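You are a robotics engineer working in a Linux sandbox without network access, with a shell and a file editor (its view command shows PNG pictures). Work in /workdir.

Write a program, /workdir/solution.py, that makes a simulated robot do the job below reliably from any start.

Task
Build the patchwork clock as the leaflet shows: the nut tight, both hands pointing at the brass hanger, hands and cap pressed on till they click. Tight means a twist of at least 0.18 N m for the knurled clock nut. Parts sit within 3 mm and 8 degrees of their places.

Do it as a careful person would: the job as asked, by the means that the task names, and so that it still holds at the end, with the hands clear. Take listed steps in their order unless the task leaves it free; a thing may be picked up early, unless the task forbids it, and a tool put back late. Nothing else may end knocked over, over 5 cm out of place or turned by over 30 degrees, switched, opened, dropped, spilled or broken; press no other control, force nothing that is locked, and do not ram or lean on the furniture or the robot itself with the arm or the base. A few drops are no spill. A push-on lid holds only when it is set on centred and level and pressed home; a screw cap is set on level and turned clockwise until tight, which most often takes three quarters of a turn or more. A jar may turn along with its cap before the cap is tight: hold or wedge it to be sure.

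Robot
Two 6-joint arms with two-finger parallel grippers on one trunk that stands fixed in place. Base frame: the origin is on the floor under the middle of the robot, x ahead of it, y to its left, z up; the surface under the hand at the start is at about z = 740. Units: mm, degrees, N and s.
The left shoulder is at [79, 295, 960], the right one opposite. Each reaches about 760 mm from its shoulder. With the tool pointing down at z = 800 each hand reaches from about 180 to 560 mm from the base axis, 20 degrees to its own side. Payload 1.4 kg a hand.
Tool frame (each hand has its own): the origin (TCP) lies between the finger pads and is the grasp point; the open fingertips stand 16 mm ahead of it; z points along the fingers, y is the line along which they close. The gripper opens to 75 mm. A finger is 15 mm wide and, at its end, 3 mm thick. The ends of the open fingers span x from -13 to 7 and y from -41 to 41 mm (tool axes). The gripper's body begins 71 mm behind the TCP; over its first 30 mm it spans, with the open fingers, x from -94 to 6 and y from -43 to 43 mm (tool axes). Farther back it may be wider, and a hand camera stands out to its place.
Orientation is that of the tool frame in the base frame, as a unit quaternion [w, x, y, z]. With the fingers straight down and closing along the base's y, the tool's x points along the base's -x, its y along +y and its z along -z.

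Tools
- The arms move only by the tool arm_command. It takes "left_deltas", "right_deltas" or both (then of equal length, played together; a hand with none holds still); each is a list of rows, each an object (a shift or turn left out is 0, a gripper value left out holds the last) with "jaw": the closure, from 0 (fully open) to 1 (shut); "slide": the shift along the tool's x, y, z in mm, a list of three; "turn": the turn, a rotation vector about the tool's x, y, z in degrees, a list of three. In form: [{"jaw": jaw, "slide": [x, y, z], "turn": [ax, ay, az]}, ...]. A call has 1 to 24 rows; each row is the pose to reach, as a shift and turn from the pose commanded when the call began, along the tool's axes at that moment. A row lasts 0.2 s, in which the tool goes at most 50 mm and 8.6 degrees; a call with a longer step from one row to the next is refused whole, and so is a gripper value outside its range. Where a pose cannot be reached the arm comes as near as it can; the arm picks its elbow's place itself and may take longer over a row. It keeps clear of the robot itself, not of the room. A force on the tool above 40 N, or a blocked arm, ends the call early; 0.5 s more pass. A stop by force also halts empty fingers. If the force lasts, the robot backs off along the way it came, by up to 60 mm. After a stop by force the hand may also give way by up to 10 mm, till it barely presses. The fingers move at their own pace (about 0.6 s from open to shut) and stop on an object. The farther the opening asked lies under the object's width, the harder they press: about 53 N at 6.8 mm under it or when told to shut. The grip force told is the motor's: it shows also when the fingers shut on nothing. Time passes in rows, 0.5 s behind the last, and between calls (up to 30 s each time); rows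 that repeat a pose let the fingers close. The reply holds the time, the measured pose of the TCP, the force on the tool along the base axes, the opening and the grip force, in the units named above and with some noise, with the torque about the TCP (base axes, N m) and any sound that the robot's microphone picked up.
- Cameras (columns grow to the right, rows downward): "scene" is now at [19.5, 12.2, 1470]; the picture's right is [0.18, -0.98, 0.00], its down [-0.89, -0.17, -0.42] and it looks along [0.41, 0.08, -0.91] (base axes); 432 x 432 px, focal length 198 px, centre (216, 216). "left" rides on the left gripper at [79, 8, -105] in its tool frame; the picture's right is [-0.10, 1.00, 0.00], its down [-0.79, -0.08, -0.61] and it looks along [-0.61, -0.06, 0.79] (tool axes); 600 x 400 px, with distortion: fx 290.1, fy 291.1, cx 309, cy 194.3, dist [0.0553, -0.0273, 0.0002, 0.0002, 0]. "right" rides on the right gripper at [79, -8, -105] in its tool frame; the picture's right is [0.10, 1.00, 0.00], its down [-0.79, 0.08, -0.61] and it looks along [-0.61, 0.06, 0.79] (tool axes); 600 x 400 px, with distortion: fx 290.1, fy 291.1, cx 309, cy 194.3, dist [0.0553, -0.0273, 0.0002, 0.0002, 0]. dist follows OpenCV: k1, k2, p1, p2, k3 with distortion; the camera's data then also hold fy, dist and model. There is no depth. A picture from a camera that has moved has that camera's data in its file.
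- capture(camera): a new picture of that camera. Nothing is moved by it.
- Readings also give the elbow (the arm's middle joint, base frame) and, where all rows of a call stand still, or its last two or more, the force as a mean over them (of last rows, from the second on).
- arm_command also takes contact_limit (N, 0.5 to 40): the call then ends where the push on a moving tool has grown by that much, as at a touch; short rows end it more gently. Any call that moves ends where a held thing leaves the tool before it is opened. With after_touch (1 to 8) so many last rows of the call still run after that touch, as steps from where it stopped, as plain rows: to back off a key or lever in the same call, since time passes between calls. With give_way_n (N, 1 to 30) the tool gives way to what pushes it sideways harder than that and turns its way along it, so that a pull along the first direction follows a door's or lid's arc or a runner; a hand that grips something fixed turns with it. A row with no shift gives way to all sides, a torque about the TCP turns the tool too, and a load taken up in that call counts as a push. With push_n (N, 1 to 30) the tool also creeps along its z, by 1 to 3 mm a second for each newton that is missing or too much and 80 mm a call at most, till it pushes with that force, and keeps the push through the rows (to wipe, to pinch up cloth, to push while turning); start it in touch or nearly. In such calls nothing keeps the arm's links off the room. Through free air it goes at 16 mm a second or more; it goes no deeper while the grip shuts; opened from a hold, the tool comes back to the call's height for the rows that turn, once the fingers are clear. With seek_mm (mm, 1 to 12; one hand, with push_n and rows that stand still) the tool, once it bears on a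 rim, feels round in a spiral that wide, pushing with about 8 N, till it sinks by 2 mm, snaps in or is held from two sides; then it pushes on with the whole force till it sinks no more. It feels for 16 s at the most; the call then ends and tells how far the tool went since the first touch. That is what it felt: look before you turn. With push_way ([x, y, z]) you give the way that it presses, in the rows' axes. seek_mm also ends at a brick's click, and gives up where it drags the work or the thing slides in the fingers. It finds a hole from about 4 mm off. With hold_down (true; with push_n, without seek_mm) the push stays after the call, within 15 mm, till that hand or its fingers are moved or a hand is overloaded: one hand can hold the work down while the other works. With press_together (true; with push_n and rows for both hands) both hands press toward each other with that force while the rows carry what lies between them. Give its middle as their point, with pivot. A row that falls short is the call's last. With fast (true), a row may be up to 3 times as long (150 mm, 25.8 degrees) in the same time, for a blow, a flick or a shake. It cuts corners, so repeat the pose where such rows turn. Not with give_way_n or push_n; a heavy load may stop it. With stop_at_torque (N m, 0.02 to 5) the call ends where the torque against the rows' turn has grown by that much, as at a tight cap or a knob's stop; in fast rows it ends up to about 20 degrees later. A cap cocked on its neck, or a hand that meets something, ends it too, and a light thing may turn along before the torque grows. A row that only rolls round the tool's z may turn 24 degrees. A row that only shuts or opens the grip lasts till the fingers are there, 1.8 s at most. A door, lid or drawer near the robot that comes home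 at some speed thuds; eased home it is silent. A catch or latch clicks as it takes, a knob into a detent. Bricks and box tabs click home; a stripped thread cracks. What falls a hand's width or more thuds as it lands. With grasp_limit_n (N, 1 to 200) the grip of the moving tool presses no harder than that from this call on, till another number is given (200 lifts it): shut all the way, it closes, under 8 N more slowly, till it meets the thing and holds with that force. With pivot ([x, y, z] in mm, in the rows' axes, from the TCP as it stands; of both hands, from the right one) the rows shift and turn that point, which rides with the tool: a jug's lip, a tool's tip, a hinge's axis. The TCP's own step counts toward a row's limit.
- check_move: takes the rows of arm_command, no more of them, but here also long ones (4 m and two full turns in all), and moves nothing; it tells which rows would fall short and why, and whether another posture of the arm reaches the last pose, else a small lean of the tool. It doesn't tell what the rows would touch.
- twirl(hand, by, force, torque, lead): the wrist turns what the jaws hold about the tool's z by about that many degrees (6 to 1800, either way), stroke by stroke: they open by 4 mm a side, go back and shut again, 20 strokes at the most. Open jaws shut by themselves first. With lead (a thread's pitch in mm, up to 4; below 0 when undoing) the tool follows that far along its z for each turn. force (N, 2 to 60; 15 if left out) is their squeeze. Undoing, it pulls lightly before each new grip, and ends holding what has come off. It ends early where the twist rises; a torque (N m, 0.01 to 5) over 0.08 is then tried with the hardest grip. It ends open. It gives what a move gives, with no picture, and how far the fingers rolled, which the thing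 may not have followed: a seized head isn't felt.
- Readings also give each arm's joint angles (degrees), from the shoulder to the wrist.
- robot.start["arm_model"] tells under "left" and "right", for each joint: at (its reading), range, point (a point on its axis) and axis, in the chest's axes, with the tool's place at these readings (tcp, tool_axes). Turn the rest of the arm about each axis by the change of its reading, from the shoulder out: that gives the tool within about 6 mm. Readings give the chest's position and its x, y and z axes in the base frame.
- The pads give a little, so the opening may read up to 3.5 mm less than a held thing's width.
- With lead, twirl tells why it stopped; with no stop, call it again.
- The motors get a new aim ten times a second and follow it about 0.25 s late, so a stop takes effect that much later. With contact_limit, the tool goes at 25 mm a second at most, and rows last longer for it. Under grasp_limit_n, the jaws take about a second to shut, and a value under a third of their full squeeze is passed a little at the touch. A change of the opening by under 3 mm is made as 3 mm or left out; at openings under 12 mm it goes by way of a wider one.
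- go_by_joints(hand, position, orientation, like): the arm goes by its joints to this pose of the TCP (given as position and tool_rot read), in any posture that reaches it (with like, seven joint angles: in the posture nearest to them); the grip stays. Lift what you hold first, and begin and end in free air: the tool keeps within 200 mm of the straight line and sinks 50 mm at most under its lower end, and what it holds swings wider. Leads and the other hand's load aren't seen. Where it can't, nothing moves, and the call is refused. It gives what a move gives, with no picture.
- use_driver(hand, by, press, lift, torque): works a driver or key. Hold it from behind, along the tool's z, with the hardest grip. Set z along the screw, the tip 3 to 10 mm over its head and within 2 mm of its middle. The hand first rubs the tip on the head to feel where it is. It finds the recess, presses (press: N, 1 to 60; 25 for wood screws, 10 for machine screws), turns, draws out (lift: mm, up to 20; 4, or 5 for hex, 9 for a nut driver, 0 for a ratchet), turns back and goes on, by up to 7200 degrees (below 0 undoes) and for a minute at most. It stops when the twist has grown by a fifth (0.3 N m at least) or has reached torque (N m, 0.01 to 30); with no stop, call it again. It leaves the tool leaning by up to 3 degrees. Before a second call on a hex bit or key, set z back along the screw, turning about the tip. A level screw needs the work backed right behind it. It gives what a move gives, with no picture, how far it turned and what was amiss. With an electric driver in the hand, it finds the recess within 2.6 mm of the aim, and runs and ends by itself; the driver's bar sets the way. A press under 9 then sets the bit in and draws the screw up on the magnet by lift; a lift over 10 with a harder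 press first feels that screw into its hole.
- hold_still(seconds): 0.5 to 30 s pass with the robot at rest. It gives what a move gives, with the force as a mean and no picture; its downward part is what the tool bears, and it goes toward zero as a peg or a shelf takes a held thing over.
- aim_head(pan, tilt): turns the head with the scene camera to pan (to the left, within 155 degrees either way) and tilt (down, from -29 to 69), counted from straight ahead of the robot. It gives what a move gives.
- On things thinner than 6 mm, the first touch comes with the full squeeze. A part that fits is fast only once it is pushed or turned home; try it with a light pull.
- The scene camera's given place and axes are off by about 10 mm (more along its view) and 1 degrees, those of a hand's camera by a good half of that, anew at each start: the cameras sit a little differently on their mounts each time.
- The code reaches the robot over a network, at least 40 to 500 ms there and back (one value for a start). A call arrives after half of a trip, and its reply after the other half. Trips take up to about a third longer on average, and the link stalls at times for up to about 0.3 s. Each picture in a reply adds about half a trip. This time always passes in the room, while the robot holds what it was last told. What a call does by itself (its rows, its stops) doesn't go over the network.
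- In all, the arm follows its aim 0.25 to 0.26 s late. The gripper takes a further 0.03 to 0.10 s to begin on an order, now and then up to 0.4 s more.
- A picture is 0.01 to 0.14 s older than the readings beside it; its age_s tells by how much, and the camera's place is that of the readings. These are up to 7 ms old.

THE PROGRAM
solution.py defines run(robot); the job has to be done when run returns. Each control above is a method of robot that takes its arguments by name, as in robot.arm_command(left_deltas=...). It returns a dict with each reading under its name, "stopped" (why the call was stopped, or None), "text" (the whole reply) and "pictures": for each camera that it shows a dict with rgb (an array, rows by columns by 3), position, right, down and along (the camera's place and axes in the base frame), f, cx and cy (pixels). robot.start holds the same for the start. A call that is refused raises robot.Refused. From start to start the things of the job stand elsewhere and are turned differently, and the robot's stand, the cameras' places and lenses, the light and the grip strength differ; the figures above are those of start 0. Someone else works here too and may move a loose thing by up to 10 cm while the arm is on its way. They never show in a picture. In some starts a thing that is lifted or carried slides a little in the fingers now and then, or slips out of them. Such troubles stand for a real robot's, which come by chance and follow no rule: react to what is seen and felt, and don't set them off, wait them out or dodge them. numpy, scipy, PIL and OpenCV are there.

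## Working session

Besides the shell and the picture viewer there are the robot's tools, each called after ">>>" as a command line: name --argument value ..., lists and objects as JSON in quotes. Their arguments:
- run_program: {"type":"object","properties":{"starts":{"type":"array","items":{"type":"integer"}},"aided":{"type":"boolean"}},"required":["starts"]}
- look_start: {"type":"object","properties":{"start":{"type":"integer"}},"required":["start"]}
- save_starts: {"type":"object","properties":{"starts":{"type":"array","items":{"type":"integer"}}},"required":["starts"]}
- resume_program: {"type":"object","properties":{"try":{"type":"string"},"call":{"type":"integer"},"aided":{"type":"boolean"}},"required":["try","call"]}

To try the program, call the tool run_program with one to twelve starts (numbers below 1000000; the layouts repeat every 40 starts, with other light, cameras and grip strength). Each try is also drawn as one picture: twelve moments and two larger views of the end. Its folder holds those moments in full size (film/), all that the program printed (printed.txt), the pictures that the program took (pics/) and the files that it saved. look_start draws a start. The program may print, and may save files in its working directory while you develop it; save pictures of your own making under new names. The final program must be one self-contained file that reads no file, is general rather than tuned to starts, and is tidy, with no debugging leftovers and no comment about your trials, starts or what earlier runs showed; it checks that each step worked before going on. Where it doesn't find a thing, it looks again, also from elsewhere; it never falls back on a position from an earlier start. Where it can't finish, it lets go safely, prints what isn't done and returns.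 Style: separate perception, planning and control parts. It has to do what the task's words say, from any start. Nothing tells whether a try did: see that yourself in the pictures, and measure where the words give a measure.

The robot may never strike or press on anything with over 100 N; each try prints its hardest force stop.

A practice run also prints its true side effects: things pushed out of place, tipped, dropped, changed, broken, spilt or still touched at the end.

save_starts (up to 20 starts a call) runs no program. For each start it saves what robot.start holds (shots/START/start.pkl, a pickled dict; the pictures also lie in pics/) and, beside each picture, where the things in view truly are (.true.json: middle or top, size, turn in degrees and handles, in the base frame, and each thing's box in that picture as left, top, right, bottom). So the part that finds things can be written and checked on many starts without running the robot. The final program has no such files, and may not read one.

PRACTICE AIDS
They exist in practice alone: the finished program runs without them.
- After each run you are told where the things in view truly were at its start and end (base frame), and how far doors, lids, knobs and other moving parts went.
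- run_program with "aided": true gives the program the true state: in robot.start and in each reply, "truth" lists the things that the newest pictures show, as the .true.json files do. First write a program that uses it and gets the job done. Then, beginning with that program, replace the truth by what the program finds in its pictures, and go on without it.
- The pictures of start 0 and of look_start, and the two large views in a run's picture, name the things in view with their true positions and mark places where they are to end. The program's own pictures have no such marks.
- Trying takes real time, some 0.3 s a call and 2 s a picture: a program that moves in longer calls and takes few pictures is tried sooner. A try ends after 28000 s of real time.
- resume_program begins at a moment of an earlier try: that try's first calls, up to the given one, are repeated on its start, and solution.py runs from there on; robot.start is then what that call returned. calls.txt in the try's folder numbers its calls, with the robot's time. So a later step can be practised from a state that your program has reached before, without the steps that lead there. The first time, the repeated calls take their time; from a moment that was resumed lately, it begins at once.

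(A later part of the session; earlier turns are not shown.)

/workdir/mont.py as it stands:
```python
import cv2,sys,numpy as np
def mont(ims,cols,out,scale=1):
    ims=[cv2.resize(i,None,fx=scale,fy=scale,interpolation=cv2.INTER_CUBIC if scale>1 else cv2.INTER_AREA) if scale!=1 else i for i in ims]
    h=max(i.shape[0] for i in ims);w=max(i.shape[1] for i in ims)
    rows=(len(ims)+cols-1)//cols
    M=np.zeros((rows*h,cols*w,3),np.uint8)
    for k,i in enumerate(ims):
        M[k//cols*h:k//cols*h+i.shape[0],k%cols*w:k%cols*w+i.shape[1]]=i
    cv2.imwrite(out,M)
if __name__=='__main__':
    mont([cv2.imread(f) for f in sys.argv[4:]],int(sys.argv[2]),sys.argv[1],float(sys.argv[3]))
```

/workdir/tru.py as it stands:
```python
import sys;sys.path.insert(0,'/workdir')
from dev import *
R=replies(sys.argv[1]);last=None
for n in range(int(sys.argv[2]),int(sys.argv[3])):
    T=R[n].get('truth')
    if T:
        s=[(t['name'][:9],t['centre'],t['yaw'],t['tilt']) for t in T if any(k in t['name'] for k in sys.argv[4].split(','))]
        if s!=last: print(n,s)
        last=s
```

```bash
cd /workdir && sed -n 380,750p src/f_task.py
```

```text
        """Slides a point of the held part to and fro on a rim; tells whether it sank into the mouth beside it.

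        mouth: where on the plate that seems to be; depth: how far the part can sink there.
        """
        hold, arm, scene = self.hold, self.hold.arm, self.scene
        push, corrections = (5.5, (0, 1.5)) if hold.kind.is_petal else (7.5, (-1, 1))

        def offset():
            return scene.plate.inverse()(hold.where(point)) - mouth

        search.start = None
        for count in range(strokes + 1):
            if count:
                handy = scene.plate.R.T @ np.cross(UP, hold.where(point) - arm.kin.base)
                shift = search.next_stroke(offset(), handy / np.linalg.norm(handy))
                arm.drag(hold.pose(point), scene.plate.R[:, :2] @ shift, search.pull)
            arm.wiggle(hold.pose(point), push)
            if offset()[2] + arm.YIELD * push < -0.7 * depth - 0.5:
                return True
            if hold.kind.is_petal:
                self.observe()
            else:
                self.sight_plate(arm.look(), near=True)
            if not -0.5 * depth < offset()[2] < 4:
                return offset()[2] < 0
            if not count:
                hold.correct_height(np.clip(-offset()[2], *corrections))
        return False

    def fit_petal(self, seat, stance):
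        """Lands the held petal a little to the side of its neighbours, and feels for its rib from there."""
        hold, arm, scene = self.hold, self.hold.arm, self.scene
        held_seat = scene.level_plate.inverse() @ stance.pose
        slot = np.array([-6.8 if held_seat.tilt > 1 else 3.7, 0, 0])
        depth = RIB_HEIGHT - held_seat(slot)[2]
        mouth, search = held_seat.raised(depth), Search(0.4, 2.0)
        neighbours = [other for _, other in scene.built if flat_distance(other.p, seat.p) < 30]
        aim = target = mouth.shifted(sum((seat.p - other.p) / 20 + 2.5 * seat.R[:, 0] for other in neighbours))
        self.travel(arm, hold.tool_for((scene.plate @ aim).raised(18)))
        for _ in range(self.LANDINGS):
            self.observe(near=False)
            arm.line(hold.tool_for(scene.plate @ aim.raised(2.5)), 4, free=False)
            arm.sink(hold.pose(slot), scene.plate(mouth(slot))[2] - 4)
            if self.feel_for(search, slot, mouth(slot), depth, 5):
                break
            miss = scene.plate.inverse()(hold.where(slot)) - target(slot)
            if miss[2] > 4:
                aim = aim.shifted(-0.6 * miss * [1, 1, 0])
            else:
                aim, target = (pose.shifted((mouth.p - target.p) / 2) for pose in (aim, target))
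            arm.rise(14)
        else:
            raise Trouble(f"the {hold.kind.name} does not go onto its rib")
        self.release(6)
        scene.built.append((hold.kind, seat))
        self.check_seat(arm, hold.kind, seat)

    def aim_at_shaft(self, stance):
        """Brings the held part to just over the tip of the shaft."""
        hold, arm, scene = self.hold, self.hold.arm, self.scene
        turn = scene.level_plate.R.T @ stance.pose.R
        self.travel(arm, hold.tool_for(scene.plate @ Pose(UP * (SHAFT_HEIGHT + 17), turn)))
        self.observe(near=False)
        for height in (9, 3):
            arm.line(hold.tool_for(scene.plate @ Pose(UP * (SHAFT_HEIGHT + height), turn)), 3, free=height > 5)
            self.observe()

    def thread_on(self):
        """Takes the held part down over each step of the shaft that its hole fits; tells whether it got to the end."""
        kind = self.hold.kind
        clearances = {top: kind.hole - radius for radius, top in SHAFT_STEPS if radius < kind.hole}
        for _ in range(len(clearances) + 2):
            rest = self.lower(centring=self.height_held() > min(clearances) - 1)
            level = min([*clearances, FREE_DROPS[kind]], key=lambda level: abs(level - rest))
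            if level not in clearances:
                self.sight_plate(self.hold.arm.look())
                return self.height_held() < level + 3 and flat_distance(self.hold.where.p, self.scene.plate(UP * rest)) < 3.5
            if not self.feel_for(Search(max(clearances[level], 0.35), 1.8), np.zeros(3), UP * level, 3.0, 10):
                break
        return False

    def lower(self, centring):
        """Takes the held part down along the shaft until it rests on something; gives its height over the plate."""
        hold, plate = self.hold, self.scene.plate
        while True:
            here = plate.inverse()(hold.where.p)
            shift = -6 * UP - centring * here * [1, 1, 0]
            hold.arm.line(hold.arm.tool.shifted(plate.R @ shift), 1.6, free=False)
            if self.height_held() > here[2] - 1.5:
                return self.height_held()

    def fit_on_shaft(self, seat, stance):
        hold, arm, scene, kind = self.hold, self.hold.arm, self.scene, self.hold.kind
        arm.sounds = ""
        for _ in range(self.LANDINGS):
            self.aim_at_shaft(stance)
            if self.thread_on() or arm.heard_click:
                break
            arm.rise(SHAFT_HEIGHT + 12 - self.height_held())
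        else:
            raise Trouble(f"the {kind.name} does not go down the shaft")
        for _ in range(3 * kind.is_hand):
            skew = wrap(hold.where.yaw - scene.plate.yaw)
            if abs(skew) < 2 or arm.heard_click:
                break
            arm.twist(hold.pose.p, -skew, 2)
            self.sight_plate(arm.look(), near=True)
        if kind is NUT:
            arm.twist(hold.pose.p, -40, 8)
        elif kind is not MEDALLION and self.push_till_click(arm, hold.pose.p, self.GRIPPED_PUSH):
            scene.fast.add(kind)
        self.release()
        scene.built.append((kind, seat))
        self.check_seat(arm, kind, seat)

    @staticmethod
    def push_till_click(arm, point, most):
        """Presses a point of the tool down harder and harder, up to so many N; tells whether something clicked."""
        try:
            for force in range(8, most + 1, 5):
                if not arm.heard_click:
                    arm.press(point, -force * UP)
            arm.let_up(point)
        except Stopped:
            arm.get_in_step()
        return arm.heard_click

    def press_on(self, kind):
        """Presses a part that sits on the shaft home with both fingertips."""
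        scene = self.scene
        stance = plan_press(scene, self.arms, kind)
        if stance is None:
            raise Trouble(f"the {kind.name} is out of reach")
        arm, start = stance.arm, scene.level_plate.inverse() @ stance.tool
        tips = stance.tool.inverse()(stance.pose(UP * kind.height))
        self.use(arm)
        self.travel(arm, (scene.plate @ start).raised(HOVER), stance.grip.span)
        self.sight_plate(arm.look())
        for height in (22, 8):
            arm.line((scene.plate @ start).raised(height), 3)
            self.sight_plate(arm.look(), near=True)
            arm.poise(tips, scene.plate(start(tips)), (height - 3, height + 3), 0.8)
        arm.sink(tips, scene.plate(start(tips))[2] - 2)
        arm.sounds = ""
        clicked = self.push_till_click(arm, tips, HARDEST_PUSH)
        arm.rise(HOVER)
        if not clicked:
            raise Trouble(f"the {kind.name} does not click")
        scene.fast.add(kind)
        arm.open(32)
        self.check_seat(arm, kind, SEATS[kind][0])

    def reach_down(self, stance, opening):
        """Takes the open fingers down to a stance at the shaft."""
        arm, scene = stance.arm, self.scene
        on_plate = scene.level_plate.inverse() @ stance.tool
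        self.use(arm)
        self.travel(arm, (scene.plate @ on_plate).raised(HOVER + 8), opening)
        self.sight_plate(arm.look())
        arm.line((scene.plate @ on_plate).raised(2), 4)

    def grip_on_shaft(self, stance, force):
        """Centres the open fingers on the shaft and shuts them; gives the gripped thing's middle on the tool."""
        arm, scene = stance.arm, self.scene
        self.sight_plate(arm.look(), near=True)
        place = scene.plate(UP * (stance.pose.p[2] - FACE_HEIGHT))
        arm.poise(stance.grip.tool.inverse().p, place, (-1.2, 1.0), 2.0)
        arm.squeeze(force)
        if abs(arm.opening - stance.grip.span + 1.2) > 3:
            raise Trouble("the fingers missed their hold at the shaft")
        return arm.tool.inverse()(place) * [1, 0, 1]

    @staticmethod
    def let_go(arm, opening, height=HOVER):
        arm.relax()
        arm.open(opening)
        arm.rise(height)

    def set_hand(self, kind):
        """Turns a hand that sits loosely on the shaft until it points at the hanger."""
        scene, seat = self.scene, SEATS[kind][0]
        found = seat_stances(scene, self.arms, kind, seat @ level_pose(UP, scene.skews[kind]))
        if not found:
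            raise Trouble(f"the {kind.name} is out of reach")
        arm = found[0].arm
        self.reach_down(found[0], 32)
        middle = self.grip_on_shaft(found[0], 200)
        arm.twist(middle, -scene.skews[kind], 2)
        self.let_go(arm, 32)
        self.check_seat(arm, kind, seat)

    def snug_up(self, arm, middle):
        """Turns the gripped nut on by a few degrees at a time; tells whether it resists as a tight one does."""
        arm.press(middle, -self.NUT_PRESS * UP)
        for _ in range(5):
            if arm.kin.margin(arm.q) < 8:
                break
            arm.twist(middle, -7, self.NUT_PRESS)
            if arm.twist_felt > self.NUT_TWIST:
                return arm.opening > 2 * NUT.radius - 4.5
        return False

    def tighten(self):
        """Turns the nut stroke by stroke, pressing the plate onto the table, until it is tight."""
        scene = self.scene
        stance, stroke = plan_strokes(scene, self.arms)
        if stance is None:
            raise Trouble("the nut is out of reach")
        arm, start = stance.arm, stance.tool
        self.reach_down(stance, 40)
        for _ in range(3000 // stroke):
            middle = self.grip_on_shaft(stance, 200)
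            arm.press(middle, -self.NUT_PRESS * UP)
            try:
                arm.twist(middle, -stroke, self.NUT_PRESS, stop_at_torque=0.2)
            except Stopped:
                arm.get_in_step()
                if self.snug_up(arm, middle):
                    break
            arm.relax()
            arm.open(40)
            start = start.shifted(scene.plate(UP * NUT_GRIP_HEIGHT) - start(middle))
            arm.twist(middle, (bearing(start.R[:, 1]) - bearing(arm.tool.R[:, 1]) + 60) % 360 - 60, end=start)
        else:
            raise Trouble("the nut does not go tight")
        scene.fast.add(NUT)
        self.let_go(arm, 40)

    def slide_plate(self, place):
        """Takes the plate by its middle and slides it over the table."""
        scene = self.scene
        stance = plan_slide(scene, self.arms, place)
        if stance is None:
            raise Trouble("the plate is out of reach")
        arm, span = stance.arm, stance.grip.span
        self.reach_down(stance, min(span + 26, FULL_OPENING))
        self.grip_on_shaft(stance, 30)
        held, shift = arm.tool.inverse() @ scene.plate, (place - scene.plate.p) * [1, 1, 0]
        arm.line(arm.tool.shifted(shift * (1 + 5 / np.linalg.norm(shift))), 4, free=False)
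        scene.plate = arm.tool @ held
        self.let_go(arm, span + 18, HOVER + 8)
        self.review_plate()

    def height_held(self):
        return (self.scene.plate.inverse() @ self.hold.where).p[2]

    def plan(self, kind, seats):
        """The best next carry that the robot's own body is not in the way of."""
        scene = self.scene
        while True:
            plan = plan_carry(scene, self.arms, [part for part in scene.loose if part.kind is kind], seats)
            if plan is None:
                self.last_seen = next(part.pose for part in scene.loose if part.kind is kind)
                scene.loose = [part for part in scene.loose if part.kind is not kind]
                raise Trouble(f"the {kind.name} is out of reach")
            self.use(plan.start.arm)
            blocked = [s for s in (plan.start, plan.end) if s.cramp
                       and not s.arm.can_reach([s.hover, s.tool.raised(18), s.tool.shifted([-4, 0, -3])], s.grip.opening)]
            if not blocked:
                return plan
            scene.blocked += blocked

    def carry(self, kind):
        """Takes a part of this kind to its seat, or to a place from which that can be done."""
        if self.scene.missing(kind):
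            self.search(kind)
            if not self.scene.free_seats(kind):
                return
        self.carry_out(self.plan(kind, self.scene.free_seats(kind)))

    def carry_out(self, plan):
        self.haven = plan.start.pose if plan.seat else plan.end.pose
        self.scene.setbacks.append(plan.start)
        self.pick(plan.part, plan.start)
        self.scene.setbacks[-1] = plan.end
        if plan.seat is None:
            self.set_down(plan.end.pose, blindly=not plan.part.on_table or plan.end.pose.tilt > 1)
        elif plan.part.kind.is_petal:
            self.fit_petal(plan.seat, plan.end)
        else:
            self.fit_on_shaft(plan.seat, plan.end)
        self.scene.setbacks.pop()

    def make_room(self):
        """Does one thing toward a better place for the plate, if it needs one; tells whether it did."""
        scene = self.scene
        place, in_the_way = plan_shift(scene, self.arms)
        if place is None:
            return False
        for part in in_the_way:
            plan = plan_righting(scene, part, pick_stances(scene, self.arms, part), [place])
            if plan:
                self.carry_out(plan)
                return True
        self.slide_plate(place)
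        return True

    def free_hands(self):
        """Backs both hands out of whatever they were doing; a part still held goes back onto the table."""
        for arm in self.arms:
            if not arm.in_step:
                arm.get_in_step()
            hold = self.hold if self.hold and self.hold.arm is arm else None
            if hold and not hold.is_empty:
                arm.rise(max(FACE_HEIGHT + SHAFT_HEIGHT + 8 - hold.where.p[2], 10) if not hold.kind.is_petal else 15)
                self.set_down(self.haven, blindly=True)
            elif hold:
                self.last_seen, self.hold = hold.where, None
            if arm.tool(FINGERTIP)[2] < FACE_HEIGHT + SHAFT_HEIGHT + 10:
                if arm.opening < FULL_OPENING - 5:
                    arm.open(arm.opening + 6)
                arm.rise(HOVER)

    def work_on(self, kind, turn):
        """Does the next thing toward finishing a step. A hand can't be turned once it has clicked home."""
        if self.scene.free_seats(kind):
            if not self.make_room():
                self.carry(kind)
        elif kind is NUT:
            self.tighten()
        elif abs(self.scene.skews.get(kind, 0)) > min(3.5 + 0.5 * turn, self.HAND_SKEW - 1):
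            self.set_hand(kind)
        else:
            self.press_on(kind)

    def build(self):
        """Works on the first unfinished step until all are done, sorting things out after each setback."""
        scene, turns, in_doubt = self.scene, dict.fromkeys(KINDS, 0), False
        while scene.unfinished():
            kind = scene.unfinished()[0]
            turns[kind] += 1
            if turns[kind] > self.TURNS * kind.count:
                raise Trouble(f"there is no headway with the {kind.name}")
            try:
                if in_doubt:
                    self.free_hands()
                    self.review_plate()
                    in_doubt = False
                if scene.unfinished()[:1] == [kind]:
                    self.work_on(kind, turns[kind])
                in_doubt = kind.is_petal and MEDALLION in scene.unfinished()[:1]
            except Trouble as trouble:
                print(f"{trouble}; trying again")
                in_doubt = in_doubt or not isinstance(trouble, Moved)

    def report(self):
        left = [f"fitting the {kind.name}" for kind in self.scene.unfinished()]
        left += [f"pointing the {kind.name}" for kind, skew in self.scene.skews.items() if abs(skew) > self.HAND_SKEW]
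        return "not done: " + ", ".join(left) if left else "the clock is built"

    def withdraw(self):
        """Leaves both hands empty and clear of the work."""
        for _ in range(3):
            try:
                self.free_hands()
                for arm in self.arms:
                    self.park(arm)
                return
            except Trouble as trouble:
                print(trouble)


def run(robot):
    builder = Builder(robot)
    try:
        builder.take_stock()
        builder.build()
    except Trouble as trouble:
        print(f"stopping: {trouble}")
    builder.withdraw()
    print(builder.report())
```

```bash
cd /workdir && cat dev.py && cat hooks.py && cat ed.py && cat lg && cat main_all.py && ls
```

```text
import glob,pickle,json,sys
_src=''.join(open(f).read() for f in sorted(glob.glob('/workdir/src/*.py')))
exec(compile(_src,'SRC','exec'))
open('/workdir/tmp/SRC.py','w').write(_src)
from mont import mont
np.set_printoptions(precision=2,suppress=True,linewidth=200)
def rundir(run): return sorted(glob.glob(f'/workdir/runs/{run}*'),key=len)[0]
def load(run): return pickle.load(open(glob.glob(f'/workdir/runs/{run}*/log.pkl')[0],'rb'))
def draw(view,items,scale=3):
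    im=cv2.resize(np.ascontiguousarray(view.raw[...,::-1]),None,fx=scale,fy=scale,interpolation=cv2.INTER_CUBIC)
    for solids,pose,col in items:
        for s in solids:
            u=(view.project(pose(s))+.5)*scale-.5
            cv2.polylines(im,[cv2.convexHull(np.round(np.clip(u,-9000,9000)*8).astype(np.int32))],True,col,1,cv2.LINE_AA,3)
    return im
def crop(im,view,p,w,h,scale=3):
    u=(view.project(p)*scale).astype(int);x=int(np.clip(u[0]-w//2,0,im.shape[1]-w));y=int(np.clip(u[1]-h//2,0,im.shape[0]-h));return im[y:y+h,x:x+w]
exec(open('/workdir/harness.py').read())
def replies(run):
    f=open(rundir(run)+'/replies.pkl','rb');out={}
    while True:
        try: n,name,kw,r=pickle.load(f)
        except EOFError: return out
        r['name'],r['kw']=name,kw
        if name=='capture': r={**{k:v for k,v in out[n-1].items() if k.startswith(('left','right'))},**r}
        out[n]=r
def state(run,n): return load_state(open(f'{rundir(run)}/state_{n}.pkl','rb').read())
def view_of(arm,r):
    arm.note(r);p=dict(r['pictures'][arm.side]);p['rgb']=cv2.imdecode(p['rgb'],1)
    return View(p,arm.reading,arm.tool,arm.mount,arm.opening,arm.white)
import os,re as _re
def checkpoints(run): return sorted(int(_re.search(r'\d+',f)[0]) for f in os.listdir(rundir(run)) if f.startswith('state'))
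def state_before(run,n): return state(run,max(c for c in checkpoints(run) if c<=n))
def hooks():
    def rel(b): return b.scene.plate.inverse() @ b.hold.where
    def on_seat(b):
        r = rel(b)
        if b.hold.kind.is_petal: r = min(PETAL_SEATS, key=lambda s: np.linalg.norm(s.p - r.p)).inverse() @ r
        return pz(r)
    def true_rel(b):
        T = getattr(SPY, 'truth', None) or []
        P = [t for t in T if 'plate' in t['name']]
        if not P: return ''
        y = P[0]['yaw'] + 90; P = level_pose([*(np.array(P[0]['centre'][:2]) - 15 * rot_z(y)[:2, 0]), 764], y)
        t = min(T, key=lambda t: np.linalg.norm(np.array(t['centre']) - b.hold.where.p) + 99 * (b.hold.kind.name.split()[0] not in t['name']))
        r = P.inverse() @ level_pose(np.array(t['centre']) - UP * t['size'][2] / 2, t['yaw'] + 90)
        if b.hold.kind.is_hand: r = r @ Pose([-(b.hold.kind.radius - 9) / 2, 0, 0])
        if b.hold.kind.is_petal: r = min(PETAL_SEATS, key=lambda s: np.linalg.norm(s.p - r.p)).inverse() @ r
        return f'TRUE {r.p.round(1)} {r.yaw:.0f} tilt {t["tilt"]}'
    wrap_('Builder', 'take_stock', None, lambda r, c, b: (log('offsets', [a.kin.offsets for a in b.arms], 'plate', b.scene.plate.p, b.scene.plate.yaw), [log(' part', p.kind.name, p.pose.p, round(p.pose.yaw)) for p in b.scene.loose]))
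    wrap_(None, 'plan_carry', lambda *a, **k: (checkpoint(B, 'plan ' + (a[2][0].kind.name if a[2] else '-')), time.process_time())[1],
          lambda r, c, *a, **k: log('PLAN', r and (r.part.kind.name, r.start.arm.side, 'lean', r.start.grip.lean, 'exact', r.start.grip.exact, 'cramp %.0f' % r.start.cramp, 'from', r.part.pose.p, 'to', r.end.pose.p, 'seat' if r.seat else 'RELAY', 'q', r.start.q.round(), r.end.q.round()), '%.1fs' % (time.process_time() - c)))
    wrap_('Builder', 'sight_part', lambda b, arm, part: part.pose, lambda r, c, b, arm, part: log(' sight', c.step_to(r)))
    wrap_('Hold', 'measure', None, lambda r, c, h, v, *a, **k: log('  hold', pz(h.tool_for(Pose()).inverse().inverse() @ h.grip.tool.inverse()), 'ag %.2f' % h.agreement, 'w', h.arm.opening))
    wrap_('Builder', 'sight_plate', lambda b, *a, **k: b.scene.plate, lambda r, c, b, *a, **k: log('  plate', c.step_to(b.scene.plate), *((on_seat(b), true_rel(b)) if b.hold and not b.hold.kind.is_petal else ())))
    wrap_('Builder', 'observe', None, lambda r, c, b, *a, **k: log(' on seat', on_seat(b), true_rel(b)))
    wrap_('Arm', 'can_reach', None, lambda r, c, *a, **k: log('  can_reach', r))
    wrap_('Arm', 'step', lambda a, t, w: a.reading.copy(), lambda r, c, a, t, w: log('   step', *[f'J{j+1}{"+" if w[j] > 0 else "-"} want {t[j]:.2f} got {a.reading[j] - c[j]:.2f} (bias {a.bias[j]:.2f} lag {a.step_lag[j]:.2f})' for j in np.flatnonzero(w)], 'others %.2f' % abs((a.reading - c)[w == 0]).max()))
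    wrap_('Arm', 'poise', lambda *a: SPY.n, lambda r, c, a, p, place, *x: log('  poised in', SPY.n - c, a.misses(p, place)[[0, 3]], 'gap %.1f' % (a.tool(p)[2] - place[2])))
    wrap_('Search', 'next_stroke', None, lambda r, c, s, o, h, *a: log(' STROKE from', o, 'to', s.end[:2], 'handy', h[:2]))
    wrap_('Arm', 'drag', lambda a, *x: a.reading.copy(), lambda r, c, a, p, sh, f: log('   drag pull %.1f' % f, 'moved', a.reading - c))
    wrap_('Arm', 'line', None, lambda r, c, a, goal, *x, **k: log('   line miss', goal.step_to(a.tool), 'F', a.force))
    wrap_('Arm', 'sink', None, lambda r, c, a, p, h, *x, **k: log('  sink left %.2f' % (a.tool(p)[2] - h), B.hold and on_seat(B)))
    wrap_('Arm', 'squeeze', None, lambda r, c, a, f: log(' squeeze', a.opening))
    wrap_('Builder', 'travel', None, lambda r, c, b, a, goal, *x, **k: log('  travel miss', a.side, goal.step_to(a.tool)))
    for n in ('pick', 'set_down', 'fit_petal', 'thread_on', 'release', 'fit_on_shaft', 'free_hands', 'search', 'inspect', 'review_plate', 'sweep', 'slide_plate', 'set_hand', 'tighten', 'press_on'):
        wrap_('Builder', n, lambda b, *a, n=n, **k: (log(n.upper()), n.startswith('fit') and checkpoint(b, n)), None)
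    wrap_(None, 'find_strays', None, lambda r, c, v, k, *a: log(' STRAYS', k.name, [(p.p, round(p.tilt), round(p.yaw)) for p in r]))
    wrap_('Builder', 'carry')
    wrap_('Builder', 'feel_for', lambda b, s, p, m, d, n: log('FEEL', b.hold.kind.name, 'mouth z %.1f depth %.1f' % (m[2], d)), lambda r, c, b, s, p, m, *x: log('FELT', r, b.scene.plate.inverse()(b.hold.where(p)) - m, true_rel(b)))
    wrap_('Arm', 'wiggle', lambda a, p, f: a.tool(p), lambda r, c, a, p, f: log('   wiggle moved', B.scene.plate.R.T @ (a.tool(p) - c), 'F', a.force))
    wrap_('Arm', 'get_in_step', None, lambda r, c, a: log('   in step', a.side))
    wrap_('Builder', 'lower', None, lambda r, c, b, **k: log('LOWERED', on_seat(b), true_rel(b)))
    wrap_('Hold', 'correct_height', None, lambda r, c, h, e: log('  corrected %.2f' % e))
    wrap_('Arm', 'press', None, lambda r, c, a, p, f, *x, **k: log('PRESS', f[2], 'F', a.force, 'at', B.scene.plate.inverse()(a.tool(p)), 'lead %.0f' % (a.kin.forward(a.command).p - a.kin.forward(a.reading).p)[2], 'w', a.opening))
    wrap_('Builder', 'tighten', lambda b: checkpoint(b, 'tighten'))
    wrap_('Builder', 'press_on', lambda b, k: checkpoint(b, 'press_on ' + k.name))
    wrap_('Builder', 'snug_up', None, lambda r, c, b, a, m: log('SNUG', r, '%.2f' % a.twist_felt))
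    wrap_('Builder', 'calibrate', None, lambda r, c, b, v: log('CALIBRATE', r))
    wrap_('Arm', 'twist', None, lambda r, c, a, p, ang, push=0, **k: push and log('TWIST', ang, push, 'J6 defl %.2f' % (a.command - a.slack)[5], 'T', a.torque, 'F', a.force, 'w', a.opening, 'at', B.scene.plate.inverse()(a.tool(p))))
    wrap_('Builder', 'grip_on_shaft', None, lambda r, c, b, st, f: log('GRIP', b.scene.plate.inverse()(st.arm.tool(r)), 'yaw %.1f' % b.scene.plate.yaw, tr('plate', 'd clock nut')))
    wrap_('Builder', 'shows_seated', None, lambda r, c, b, s, kind, *a, **k: log(' SEATED', kind.name, r, len(s), b.scene.skews.get(kind, '')))
    wrap_(None, 'fit_part', None, lambda r, c, v, kind, start, *a, **k: log('    fit', kind.name, fz(r), (start.inverse() @ r.pose).p, to_rotvec(start.R.T @ r.pose.R)))
    wrap_(None, 'fit_plate', None, lambda r, c, *a, **k: log('    fit plate', fz(r)) if B.scene.loose or B.scene.built else None)
HOOKS.append(hooks)
_run = run
def run(robot):
    global SPY, B, STATE
    _, STATE_N, STATE = min(STATES, key=lambda s: abs(s[0] - robot.start.get('clock', 0))) if STATES and robot.start.get('clock', 1) > 0.5 else (0, 0, None)
    SPY = Spy(robot, STATE_N); install(); t = time.process_time()
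    try:
        if STATE:
            B = load_state(zlib.decompress(base64.b64decode(STATE)), SPY)
            log('RESUMED', robot.start.get('clock'))
        else:
            B = Builder(SPY)
        main(B)
    except Exception:
        log(traceback.format_exc()); print(traceback.format_exc()[-200:])
    try: checkpoint(B, 'end')
    except Exception as e: print('no checkpoint', e)
    print('calls', SPY.n, 'clock', SPY.clock, 'cpu %.0f' % (time.process_time() - t))
def tr(*names): return [(t['centre'], t['yaw'], t['tilt']) for n in names for t in getattr(SPY, 'truth', []) if n in t['name']]
def sub(f,a,b,cnt=1):
    s=open(f).read();assert a in s,(f,a);open(f,'w').write(s.replace(a,b,cnt))
def between(f,a,b,new):
    s=open(f).read();i=s.index(a);j=s.index(b,i) if b else len(s);open(f,'w').write(s[:i]+new+s[j:])
A,B,C,D,E,F=['/workdir/src/'+n for n in ('a_geometry.py','b_shapes.py','c_perception.py','d_planning.py','e_control.py','f_task.py')]
#!/bin/bash
# lg run pattern [from] : filtered log
f=$(ls -d /workdir/runs/$1*|head -1)/log.txt
awk -F'[[ ]' -v a=${3:-0} -v b=${4:-99999} '($2+0>=a && $2+0<=b) || !/^\[/' $f | grep -E "$2" | sed -E "s/array\(|np.float64\(|'|\)//g; s/ +/ /g" | cut -c1-${W:-170}
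LIMIT = 1700
def main(b):
    try:
        if not STATE: b.take_stock()
        b.build()
    except Trouble as e: print('stopping:', e)
    b.withdraw()
    print(b.report()[:60], b.scene.skews and {k.name[:4]: round(v, 1) for k, v in b.scene.skews.items()})
    if b.scene.plate is not None:
        b.look_around(b.scene.level_plate.p, 2)
        b.withdraw()
__pycache__
an1.py
an2.py
an3.py
an4.py
an5.py
an6.py
base0.py
base1.py
build.py
cal0.py
ctl0.py
dev.py
e1.py
e2.py
e3.py
e4.py
ed.py
ent.py
fails.py
fing0.py
fing1.py
fitplate.py
harness.py
hooks.py
kin0.py
lg
lint.py
main1.py
main2.py
main3.py
main4.py
main5.py
main_all.py
mkbench.py
mont.py
pics
probe.py
reach.py
runs
sf.py
shapefit.py
shots
show.py
solution.py
src
src_036
src_037
src_038
start0
t1.py
t10.py
t11.py
t12.py
t13.py
t14.py
t15.py
t16.py
t2.py
t3.py
t4.py
t5.py
t6.py
t7.py
t8.py
t9.py
tb2.py
tb3.py
tbench.py
tcal.py
tcal2.py
tfar.py
tfar2.py
thand1.py
tkin1.py
tkin2.py
tkin3.py
tkin4.py
tkin5.py
tl.py
tlag.py
tmask.py
tmed0.py
tmed1.py
tmp
tnear.py
tpl.py
tpl2.py
tpl3.py
tpl4.py
tplat.py
tplate.py
tplmove.py
trel.py
trev.py
tru.py
tseat.py
tseat2.py
tseat3.py
tseat4.py
tsp.py
tstock.py
tsz.py
ttrace.py
util.py
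vis0.py
zoom.py
```

```bash
cd /workdir && W=220 ./lg 038_start5 "PLAN|TROUBLE|on seat|STROKE|FEEL|FELT|PRESS|TEXT|step|miss|SEATED|GRIP|TWIST|STRAYS" 830 900; python tru.py 038_start5 848 900 "hour hand" | head -60
```

```text
[831 1952s] line miss [-1.24 0.04 -1.7 -0.12 0.16 0.01] F [-0.39 0.7 2.71]
[832 1954s] step J4- want -0.80 got -1.08 (bias -0.00 lag -0.09 others 0.11
[833 1956s] step J4- want 0.26 got 0.19 (bias 0.01 lag -0.10 others 0.05
[834 1959s] step J1+ want -0.11 got -0.22 (bias -0.03 lag -0.05 others 0.02
[835 1961s] step J1+ want 0.12 got 0.08 (bias -0.02 lag -0.04 others 0.04
[841 1975s] travel miss right [ 0.28 1.9 0.49 0.02 0.01 -0.03]
[843 1978s] line miss [ 0.27 -1.55 -0.84 0.05 0.01 -0.23] F [ 1.06 -0.64 2.64]
[848 1988s] PLAN (hour hand, left, lean, 5, exact, True, cramp 0, from, [ 288.26, -103.45, 740. ], to, [395.43, 61.71, 793.5 ], seat, q, [-59., 64., -31., 53., -1., 2.], [-33., 47., -12., 51., 1., -23.] 0.2s
[850 1996s] travel miss right [ 0.38 1.12 0.32 0.14 -0.13 -0.05]
[851 1997s] in step left
[853 2006s] travel miss left [-1.11 -2.07 -2.3 -0.16 -0.13 -0.21]
[855 2009s] line miss [-1.25 2.48 -4.95 0.51 0.19 0.02] F [-1.23 1.38 2.44]
[857 2012s] line miss [ 0.17 -0.77 0.03 -0.01 -0.14 0.09] F [-1.45 1.12 2.01]
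[858 2014s] step J2+ want 0.36 got 0.45 (bias -0.02 lag 0.02 others 0.19
[859 2016s] step J1- want 0.14 got 0.19 (bias 0.06 lag 0.03 J4- want -0.49 got -1.15 (bias 0.07 lag 0.04 others 0.05
[860 2019s] step J4- want 0.62 got 0.57 (bias 0.08 lag 0.03 others 0.08
[861 2021s] step J1- want -0.14 got -0.08 (bias 0.05 lag 0.04 others 0.01
[867 2034s] travel miss left [ 0.65 3.57 -3.39 0.27 0.43 0.2 ]
[868 2034s] on seat [ 1.82 4.1 64.18] rv[ 1.5 2.12 -0.53] TRUE [ 1.9 3.7 64.5] -11 tilt 0
[869 2038s] line miss [ 1.48 -0.12 0.49 -0.27 -0.15 0.2 ] F [ 7.35 -3.99 -0.33]
[870 2038s] on seat [ 2.25 0.55 59.79] rv[-0.1 0. 0.88] TRUE [ 1.3 0. 61.5] -9 tilt 3
[871 2040s] line miss [-0.49 0.24 -3.02 0.31 0.29 0.35] F [-0.66 0.88 1.9 ]
[872 2040s] on seat [-0.47 0.41 50.64] rv[0.03 0. 1.06] TRUE [-0.6 0.7 51.5] -10 tilt 2
[873 2044s] line miss [ 0.67 -0.57 0.51 -0.08 -0.13 -0.12] F [0.86 0.08 2.49]
[874 2046s] line miss [ 0.78 -0.88 -0.56 0.06 0.06 -0.02] F [ 0.78 -0.21 2.3 ]
[875 2049s] line miss [ 1.34 -0.66 3.92 -0.02 -0.03 0.04] F [ 1.19 -1.04 6.11]
[876 2051s] line miss [ 1.13 -0.78 6.06 -0. -0.03 -0.02] F [ 3.24 -1.92 7.45]
[876 2051s] FEEL hour hand mouth z 37.5 depth 3.0
[878 2054s] STROKE from [ 0.53 -0.79 0. ] to [-0.44 1.75] handy [0.71 0.7 ]
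[881 2060s] STROKE from [-1.55 1.41 -0.02] to [ 1.73 -0.5 ] handy [0.71 0.7 ]
[884 2067s] STROKE from [-1. 0.9 -0.1] to [ 1.78 -0.25] handy [0.71 0.7 ]
[886 2073s] TEXT arm_command None heard: snap
[886 2073s] FELT True [-0.58 0.3 -8.04] TRUE [-0.8 -0.3 29.5] -7 tilt 1
[887 2075s] line miss [ 0.17 -0.42 6.16 -0.07 -0.06 -0.01] F [-2.59 1.43 5.77]
[889 2079s] PRESS -3.0 F [-0.33 0. 4.5 ] at [-0.59 0.41 29.56] lead -12 w 15.8
[894 2086s] SEATED hour hand False 1 
[896 2094s] travel miss left [ 2.98 0.02 0.36 0.34 -0.74 -0.14]
[897 2095s] in step right
[899 2104s] travel miss right [ 1.03 -1.29 -0.94 0.12 0.04 -0.2 ]
848 [('short hou', [304.0, -114.0, 743.0], -130.0, 0)]
864 [('short hou', [308.0, -113.0, 744.0], -134.0, 0)]
866 [('short hou', [307.0, -113.0, 764.0], -134.0, 1)]
867 [('short hou', [417.0, 64.0, 832.0], -91.0, 0)]
869 [('short hou', [417.0, 62.0, 828.0], -89.0, 3)]
870 [('short hou', [417.0, 61.0, 829.0], -89.0, 3)]
871 [('short hou', [415.0, 61.0, 820.0], -90.0, 2)]
872 [('short hou', [415.0, 61.0, 819.0], -90.0, 2)]
873 [('short hou', [416.0, 60.0, 814.0], -90.0, 3)]
874 [('short hou', [416.0, 59.0, 807.0], -90.0, 3)]
875 [('short hou', [416.0, 59.0, 806.0], -89.0, 2)]
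877 [('short hou', [417.0, 60.0, 805.0], -88.0, 1)]
879 [('short hou', [414.0, 62.0, 805.0], -88.0, 1)]
882 [('short hou', [415.0, 61.0, 805.0], -88.0, 1)]
885 [('short hou', [416.0, 61.0, 805.0], -88.0, 1)]
886 [('short hou', [415.0, 61.0, 797.0], -87.0, 1)]
891 [('short hou', [415.0, 61.0, 797.0], -88.0, 0)]
```

```bash
cd /workdir && W=200 ./lg 038_start5 "fit hour|hold|sight|squeeze|SEATED|TROUBLE|Trouble" 848 960; cat tru.py; cat zoom.py; cat show.py
```

```text
[854 2006s] sight [-0.94 1.69 -0.02 0. 0. 0.23]
[856 2009s] fit hour hand ag 0.63 n 66 vis 0.69 [-0.37 2.56 -0.03] [0.11 0.07 0.04]
[863 2023s] fit hour hand ag 0.61 n 69 vis 0.72 [-0.9 -1.31 -0.03] [0.07 0.2 7.52]
[864 2025s] squeeze 16.2
[868 2034s] fit hour hand ag 0.89 n 41 vis 0.30 [ 0.86 -0.2 -0.07] [ 1.19 1.86 -1.36]
[868 2034s] hold [-1.83 0.64 -0.14] rv[-0.67 -1.93 -5.83] ag 0.89 w 16.0
[870 2038s] fit hour hand ag 0.80 n 35 vis 0.29 [ 0.74 -0.35 -0.06] [ 1.19 1.81 -0.87]
[870 2038s] hold [-1.7 0.81 -0.15] rv[-0.67 -1.88 -6.32] ag 0.80 w 16.0
[872 2040s] fit hour hand ag 0.87 n 39 vis 0.29 [ 0.78 -0.23 -0.07] [ 1.05 1.61 -0.27]
[872 2040s] hold [-1.74 0.71 -0.12] rv[-0.55 -1.67 -6.93] ag 0.87 w 16.0
[894 2086s] fit hour hand ag 0.30 n 32 vis 0.76 [-3.9 1.68 -0.72] [ 0.88 -1.06 3.88]
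[894 2086s] fit hour hand ag 0.59 n 54 vis 0.65 [-3.54 1.77 -1.26] [ 1.78 -2.47 7.08]
[894 2086s] fit hour hand ag 0.50 n 45 vis 0.64 [-2.87 2.03 -1.92] [ 1.8 -3.88 1.55]
[894 2086s] fit hour hand ag 0.52 n 48 vis 0.65 [-3.2 2.23 -0.93] [ 1.45 -4.93 -3.32]
[894 2086s] fit hour hand ag 0.58 n 53 vis 0.65 [-2.78 2.55 -1.33] [ 2.36 -6.1 -9.05]
[894 2086s] fit hour hand ag 0.54 n 48 vis 0.63 [-0.77 0.87 -0.03] [ -1.39 -1.34 -13.04]
[894 2086s] fit hour hand ag 0.34 n 33 vis 0.68 [-1.7 2.9 -2.09] [ 1.55 -3.74 0.35]
[894 2086s] fit hour hand ag 0.33 n 33 vis 0.72 [-1.68 3.23 -2.13] [ 1.79 -3.25 0.13]
[894 2086s] fit hour hand ag 0.30 n 30 vis 0.70 [-1.65 3.51 -1.58] [ 0.72 -3.32 -4.07]
[894 2086s] SEATED hour hand False 1 
[903 2112s] squeeze 55.0
[919 2155s] fit hour hand ag 0.62 n 23 vis 0.66 [-2.88 -0.14 -2.45] [ 0.55 0.23 12.47]
[919 2155s] fit hour hand ag 0.66 n 25 vis 0.68 [-2.81 -0.17 -2.34] [ 0.2 -1.42 8.18]
[919 2155s] fit hour hand ag 0.73 n 27 vis 0.66 [-2.78 -0.07 -2.35] [-0.03 -2.32 3.33]
[919 2155s] fit hour hand ag 0.73 n 27 vis 0.66 [-2.74 -0.02 -2.37] [-0.39 -2.86 -1.45]
[919 2155s] fit hour hand ag 0.73 n 27 vis 0.66 [-2.72 0.06 -2.42] [-0.57 -3.05 -6.53]
[919 2155s] fit hour hand ag 0.76 n 28 vis 0.65 [-2.68 0.14 -2.39] [ -0.93 -3.62 -11.84]
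[919 2155s] fit hour hand ag 0.63 n 24 vis 0.67 [-2.75 0.11 -2.46] [ -1.13 -3.75 -15.61]
[919 2155s] fit hour hand ag 0.49 n 19 vis 0.67 [-2.7 0.87 -2.53] [-0.95 -1.36 -0.16]
[919 2155s] fit hour hand ag 0.50 n 20 vis 0.68 [-2.57 1.11 -2.52] [-1.08 -1.23 0.02]
[919 2155s] fit hour hand ag 0.78 n 64 vis 0.76 [-0.15 0.69 0.04] [ 0.83 2.78 15.44]
[919 2155s] fit hour hand ag 0.78 n 64 vis 0.76 [ 0.03 0.56 -0.22] [0.78 2.28 9.74]
[919 2155s] fit hour hand ag 0.79 n 65 vis 0.76 [ 0.15 0.41 -0.45] [0.63 1.61 4.11]
[919 2155s] fit hour hand ag 0.78 n 64 vis 0.76 [ 0.23 0.26 -0.69] [ 0.4 1.02 -1.56]
[919 2155s] fit hour hand ag 0.78 n 63 vis 0.75 [ 0.28 0.06 -0.95] [ 0.05 0.32 -7.15]
[919 2155s] fit hour hand ag 0.74 n 60 vis 0.74 [ 0.3 -0.05 -1.17] [ -0.28 -0.55 -12.76]
[919 2155s] fit hour hand ag 0.76 n 62 vis 0.75 [ 0.31 -0.2 -1.32] [ -0.71 -1.69 -18.14]
[919 2155s] fit hour hand ag 0.41 n 35 vis 0.77 [ 0.41 0.29 -0.24] [ 0.31 -0.06 -1.42]
[919 2155s] fit hour hand ag 0.36 n 31 vis 0.76 [ 0.46 0.3 -0.16] [ 0.29 0.09 -1.28]
[919 2155s] fit hour hand ag 0.82 n 28 vis 0.62 [-0.59 1.62 -2.31] [-2.52 3.95 3.13]
[919 2155s] fit hour hand ag 0.71 n 25 vis 0.61 [-0.17 1.61 -1.9 ] [-2.74 1.74 2.65]
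[919 2155s] fit hour hand ag 0.74 n 26 vis 0.61 [ 0.06 1.42 -1.68] [-2.68 0.25 0.41]
[919 2155s] fit hour hand ag 0.70 n 26 vis 0.64 [ 0.28 1.25 -1.52] [-2.74 -1.65 -1.76]
[919 2155s] fit hour hand ag 0.69 n 27 vis 0.66 [ 0.58 1.05 -1.25] [-2.62 -3.66 -3.39]
[919 2155s] fit hour hand ag 0.62 n 25 vis 0.67 [ 0.8 0.74 -0.83] [-2.63 -5.52 -4.53]
[919 2155s] fit hour hand ag 0.57 n 23 vis 0.67 [ 0.9 0.32 -0.39] [-2. -7.32 -5.29]
[919 2155s] fit hour hand ag 0.56 n 23 vis 0.67 [ 0.89 -0.09 0.04] [-2.01 -9.01 -6.34]
[919 2155s] fit hour hand ag 0.56 n 23 vis 0.67 [ 0.77 -0.3 0.25] [ -2.14 -11.04 -7.25]
[919 2155s] SEATED hour hand True 3 -7.870239057157988
[924 2172s] sight [-0.87 -1.97 -0.01 0. 0. -0.08]
[942 2205s] squeeze 15.8
[947 2219s] hold [-1.57 -0.53 -0.76] rv[ 0.59 -0.07 -0.71] ag 0.95 w 15.8
[958 2249s] sight [-1.14 1.24 -0.02 0. 0. -0.37]
import sys;sys.path.insert(0,'/workdir')
from dev import *
R=replies(sys.argv[1]);last=None
for n in range(int(sys.argv[2]),int(sys.argv[3])):
    T=R[n].get('truth')
    if T:
        s=[(t['name'][:9],t['centre'],t['yaw'],t['tilt']) for t in T if any(k in t['name'] for k in sys.argv[4].split(','))]
        if s!=last: print(n,s)
        last=s
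"""zoom.py run:call[,call] ... [-l colour] : crops round the fingers, optionally with a likeness map"""
from dev import *
args=sys.argv[1:];col=None;box=(200,90,440,290)
if '-l' in args: i=args.index('-l');col=args[i+1];del args[i:i+2]
if '-b' in args: i=args.index('-b');box=eval(args[i+1]);del args[i:i+2]
ims=[];sc=400/(box[2]-box[0])
for a in args:
    run,ns=a.split(':');R=replies(run)
    for n in map(int,ns.split(',')):
        while not R[n].get('pictures'): n+=1
        b=state_before(run,max(n,min(checkpoints(run))));side=list(R[n]['pictures'])[0];v=view_of(b.arms[side=='right'],R[n])
        cut=lambda im:cv2.resize(np.ascontiguousarray(im[box[1]:box[3],box[0]:box[2]]),None,fx=sc,fy=sc,interpolation=cv2.INTER_CUBIC)
        im=cut((np.clip(v.rgb/1.3,0,1)**.7*255).astype(np.uint8)[...,::-1]);cv2.putText(im,f'{run[4:]} {n}',(3,14),0,.5,(0,0,255));ims.append(im)
        if col: ims.append(cut(np.dstack([(v.likeness(col)*255).astype(np.uint8)]*3)))
while len(ims)%4: ims.append(ims[0]*0)
cv2.imwrite('tmp/a.png',np.vstack([np.hstack(ims[k:k+4]) for k in range(0,len(ims),4)]))
"""show.py run call[,call..] : pictures side by side"""
from dev import *
R=replies(sys.argv[1]);ns=[int(n) for n in sys.argv[2].split(',')]
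mont([cv2.imdecode(list(R[n]['pictures'].values())[0]['rgb'],1)[...,::-1].copy() for n in ns],min(len(ns),int(sys.argv[4]) if len(sys.argv)>4 else 2),'tmp/a.png',float(sys.argv[3]) if len(sys.argv)>3 else 1)
```

```bash
cd /workdir && python zoom.py 038_start5:854,856,863,868,870,872,880,894 -b 180,90,460,330
```

```text
(no output)
```

View /workdir/tmp/a.png

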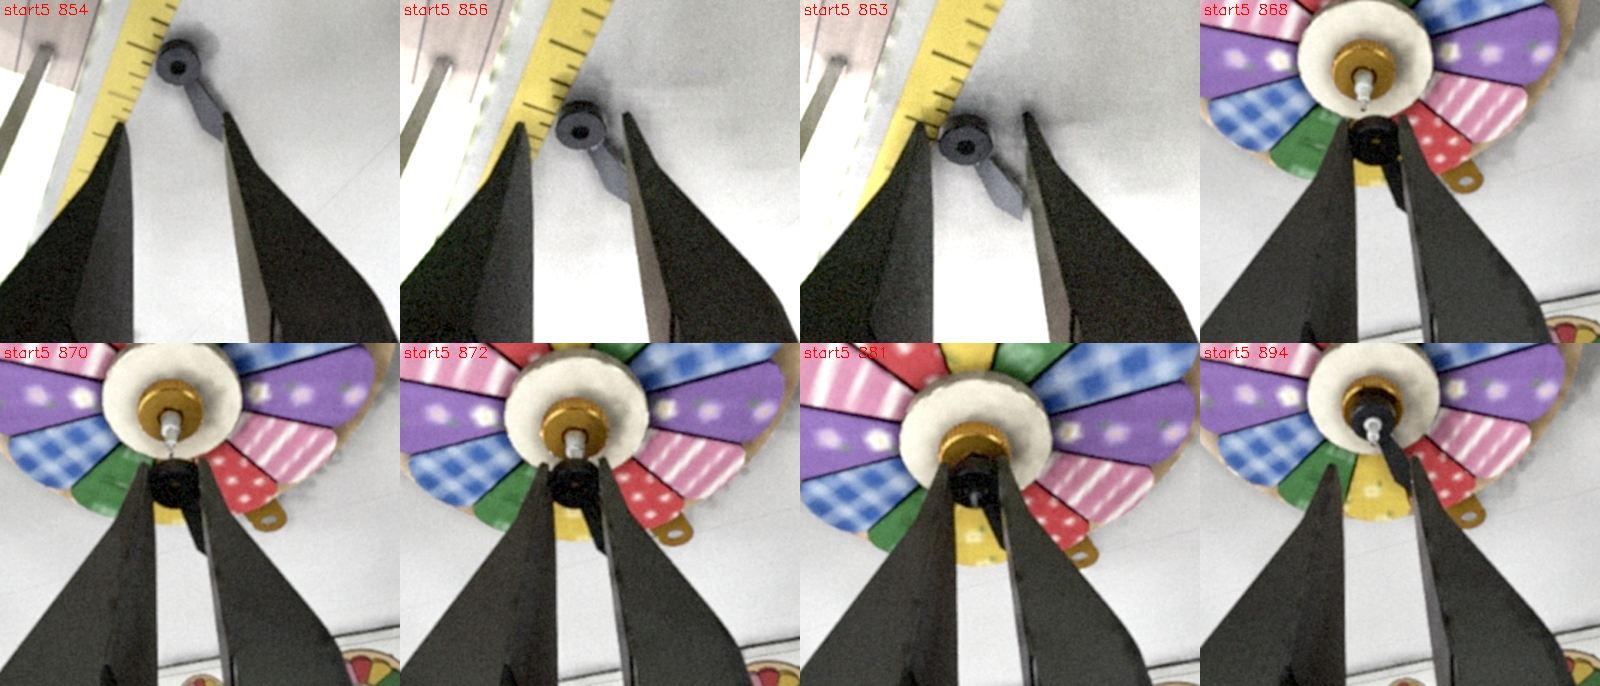

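```bash
cd /workdir && cat harness.py | head -80; ls runs | tail -50 | tr '\n' ' '; grep -h "checkpoint\|CHECK" runs/038_start5/log.txt | head -5
```

```text
# ======================================================================== DEV HARNESS
import pickle, io, base64, time, functools, traceback, re, os, zlib
np.set_printoptions(precision=2, suppress=True, linewidth=220)
LOGF = None
def log(*a):
    global LOGF
    if LOGF is None: LOGF = open('log.txt', 'w')
    print(f'[{SPY.n} {SPY.clock:.0f}s]', *a, file=LOGF); LOGF.flush()
class Spy:
    def __init__(s, robot, n=0):
        s.truth = []; s.limit = globals().get('LIMIT', 1300)
        s.robot, s.start, s.Refused, s.n, s.pics, s.clock = robot, robot.start, robot.Refused, n, 0, 0
        s.f = open('replies.pkl', 'wb'); s.keep(('start', {}, robot.start)); s.last = robot.start
    def keep(s, item):
        name, kw, r = item
        r = dict(r); r['pictures'] = {c: {**p, 'rgb': cv2.imencode('.png', p['rgb'], [cv2.IMWRITE_PNG_COMPRESSION, 1])[1]} for c, p in r.get('pictures', {}).items()}
        pickle.dump((s.n, name, kw, r), s.f); s.f.flush()
    def __getattr__(s, name):
        f = getattr(s.robot, name)
        def call(**kw):
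            if s.n > s.limit: raise RuntimeError('call limit')
            try: r = f(**kw)
            except s.Refused as e:
                log('REFUSED', name, e); raise
            s.n += 1; s.clock = r.get('clock', s.clock); s.keep((name, kw, r)); s.last = r
            if r.get('truth'): s.truth = r['truth']
            extra = [l for l in r['text'].splitlines() if not re.match(r'^(clock|left_|right_|chest|head pan|stops so far|pictures?\b|\w+ joints allow)', l.strip()) and l.strip()]
            if name != 'capture' and (extra or r['stopped']): log('  TEXT', name, r['stopped'], ' | '.join(extra)[:400])
            return r
        return call
def _shared():
    d = {}
    for i, k in enumerate(KINDS):
        d['K%d' % i] = k
        for j, g in enumerate(GRIPS[k]): d['G%d_%d' % (i, j)] = g
        for j, g in enumerate(PINCHES[k]): d['P%d_%d' % (i, j)] = g
    for i, s in enumerate(PETAL_SEATS): d['S%d' % i] = s
    for k, s in globals().get('SEATS', {}).items():
        for j, t in enumerate(s):
            if not k.is_petal: d['T%s%d' % (k.name, j)] = t
    return d
def dump_state(b):
    ids = {id(v): k for k, v in _shared().items() if k[0] not in 'GP'}; ids[id(SPY)] = 'robot'
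    for k, v in globals().items():
        if isinstance(v, type) and v.__module__ == Pose.__module__: ids[id(v)] = 'C' + k
    class P(pickle.Pickler):
        def persistent_id(s, o): return ids.get(id(o))
    f = io.BytesIO(); P(f, 2).dump(b); return f.getvalue()
def load_state(data, robot=None):
    d = _shared(); d['robot'] = robot
    class U(pickle.Unpickler):
        def persistent_load(s, k): return globals()[k[1:]] if k[0] == 'C' else d.get(k, GRIPS[PETALS[0]][0])
    b = U(io.BytesIO(data)).load()
    for k, v in vars(Scene()).items(): vars(b.scene).setdefault(k, v)
    for a in b.arms: vars(a.kin).setdefault('foot', Pose())
    return b
def checkpoint(b, tag=''):
    open('state_%d.pkl' % SPY.n, 'wb').write(dump_state(b)); log('CHECKPOINT', SPY.n, tag)
def wrap_(owner, name, before=None, after=None):
    g = globals(); f = g.get(name) if owner is None else getattr(g.get(owner), name, None)
    if f is None: return
    @functools.wraps(f)
    def w(*a, **k):
        c = before(*a, **k) if before else None
        try: r = f(*a, **k)
        except Trouble as e:
            if not getattr(e, 'told', 0): e.told = 1; log('TROUBLE in', name, e)
            raise
        if after: after(r, c, *a, **k)
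        return r
    if owner is None: g[name] = w
    else: setattr(g[owner], name, w)
def pz(p): return f'{p.p} rv{to_rotvec(p.R)}'
def fz(f): return f'ag {f.agreement:.2f} n {f.points} vis {f.visible:.2f}'
def install():
    for line in HOOKS: line()
HOOKS = []
033_start2 034_start0 034_start1 034_start10 034_start11 034_start17 034_start2 034_start3 034_start4 034_start5 034_start6 034_start8 034_start9 035_start0 036_start0 036_start1 036_start10 036_start12 036_start15 036_start2 036_start3 036_start4 036_start5 036_start6 036_start8 036_start9 037_start1 037_start10 037_start11 037_start12 037_start15 037_start2 037_start3 037_start4 037_start5 037_start7 037_start8 037_start9 038_start0 038_start13 038_start14 038_start15 038_start16 038_start17 038_start18 038_start19 038_start2 038_start4 038_start5 038_start6 [76 189s] CHECKPOINT 76 plan red petal
[92 244s] CHECKPOINT 92 fit_petal
[116 297s] CHECKPOINT 116 plan red petal
[130 329s] CHECKPOINT 130 fit_petal
[145 360s] CHECKPOINT 145 plan yellow petal
```

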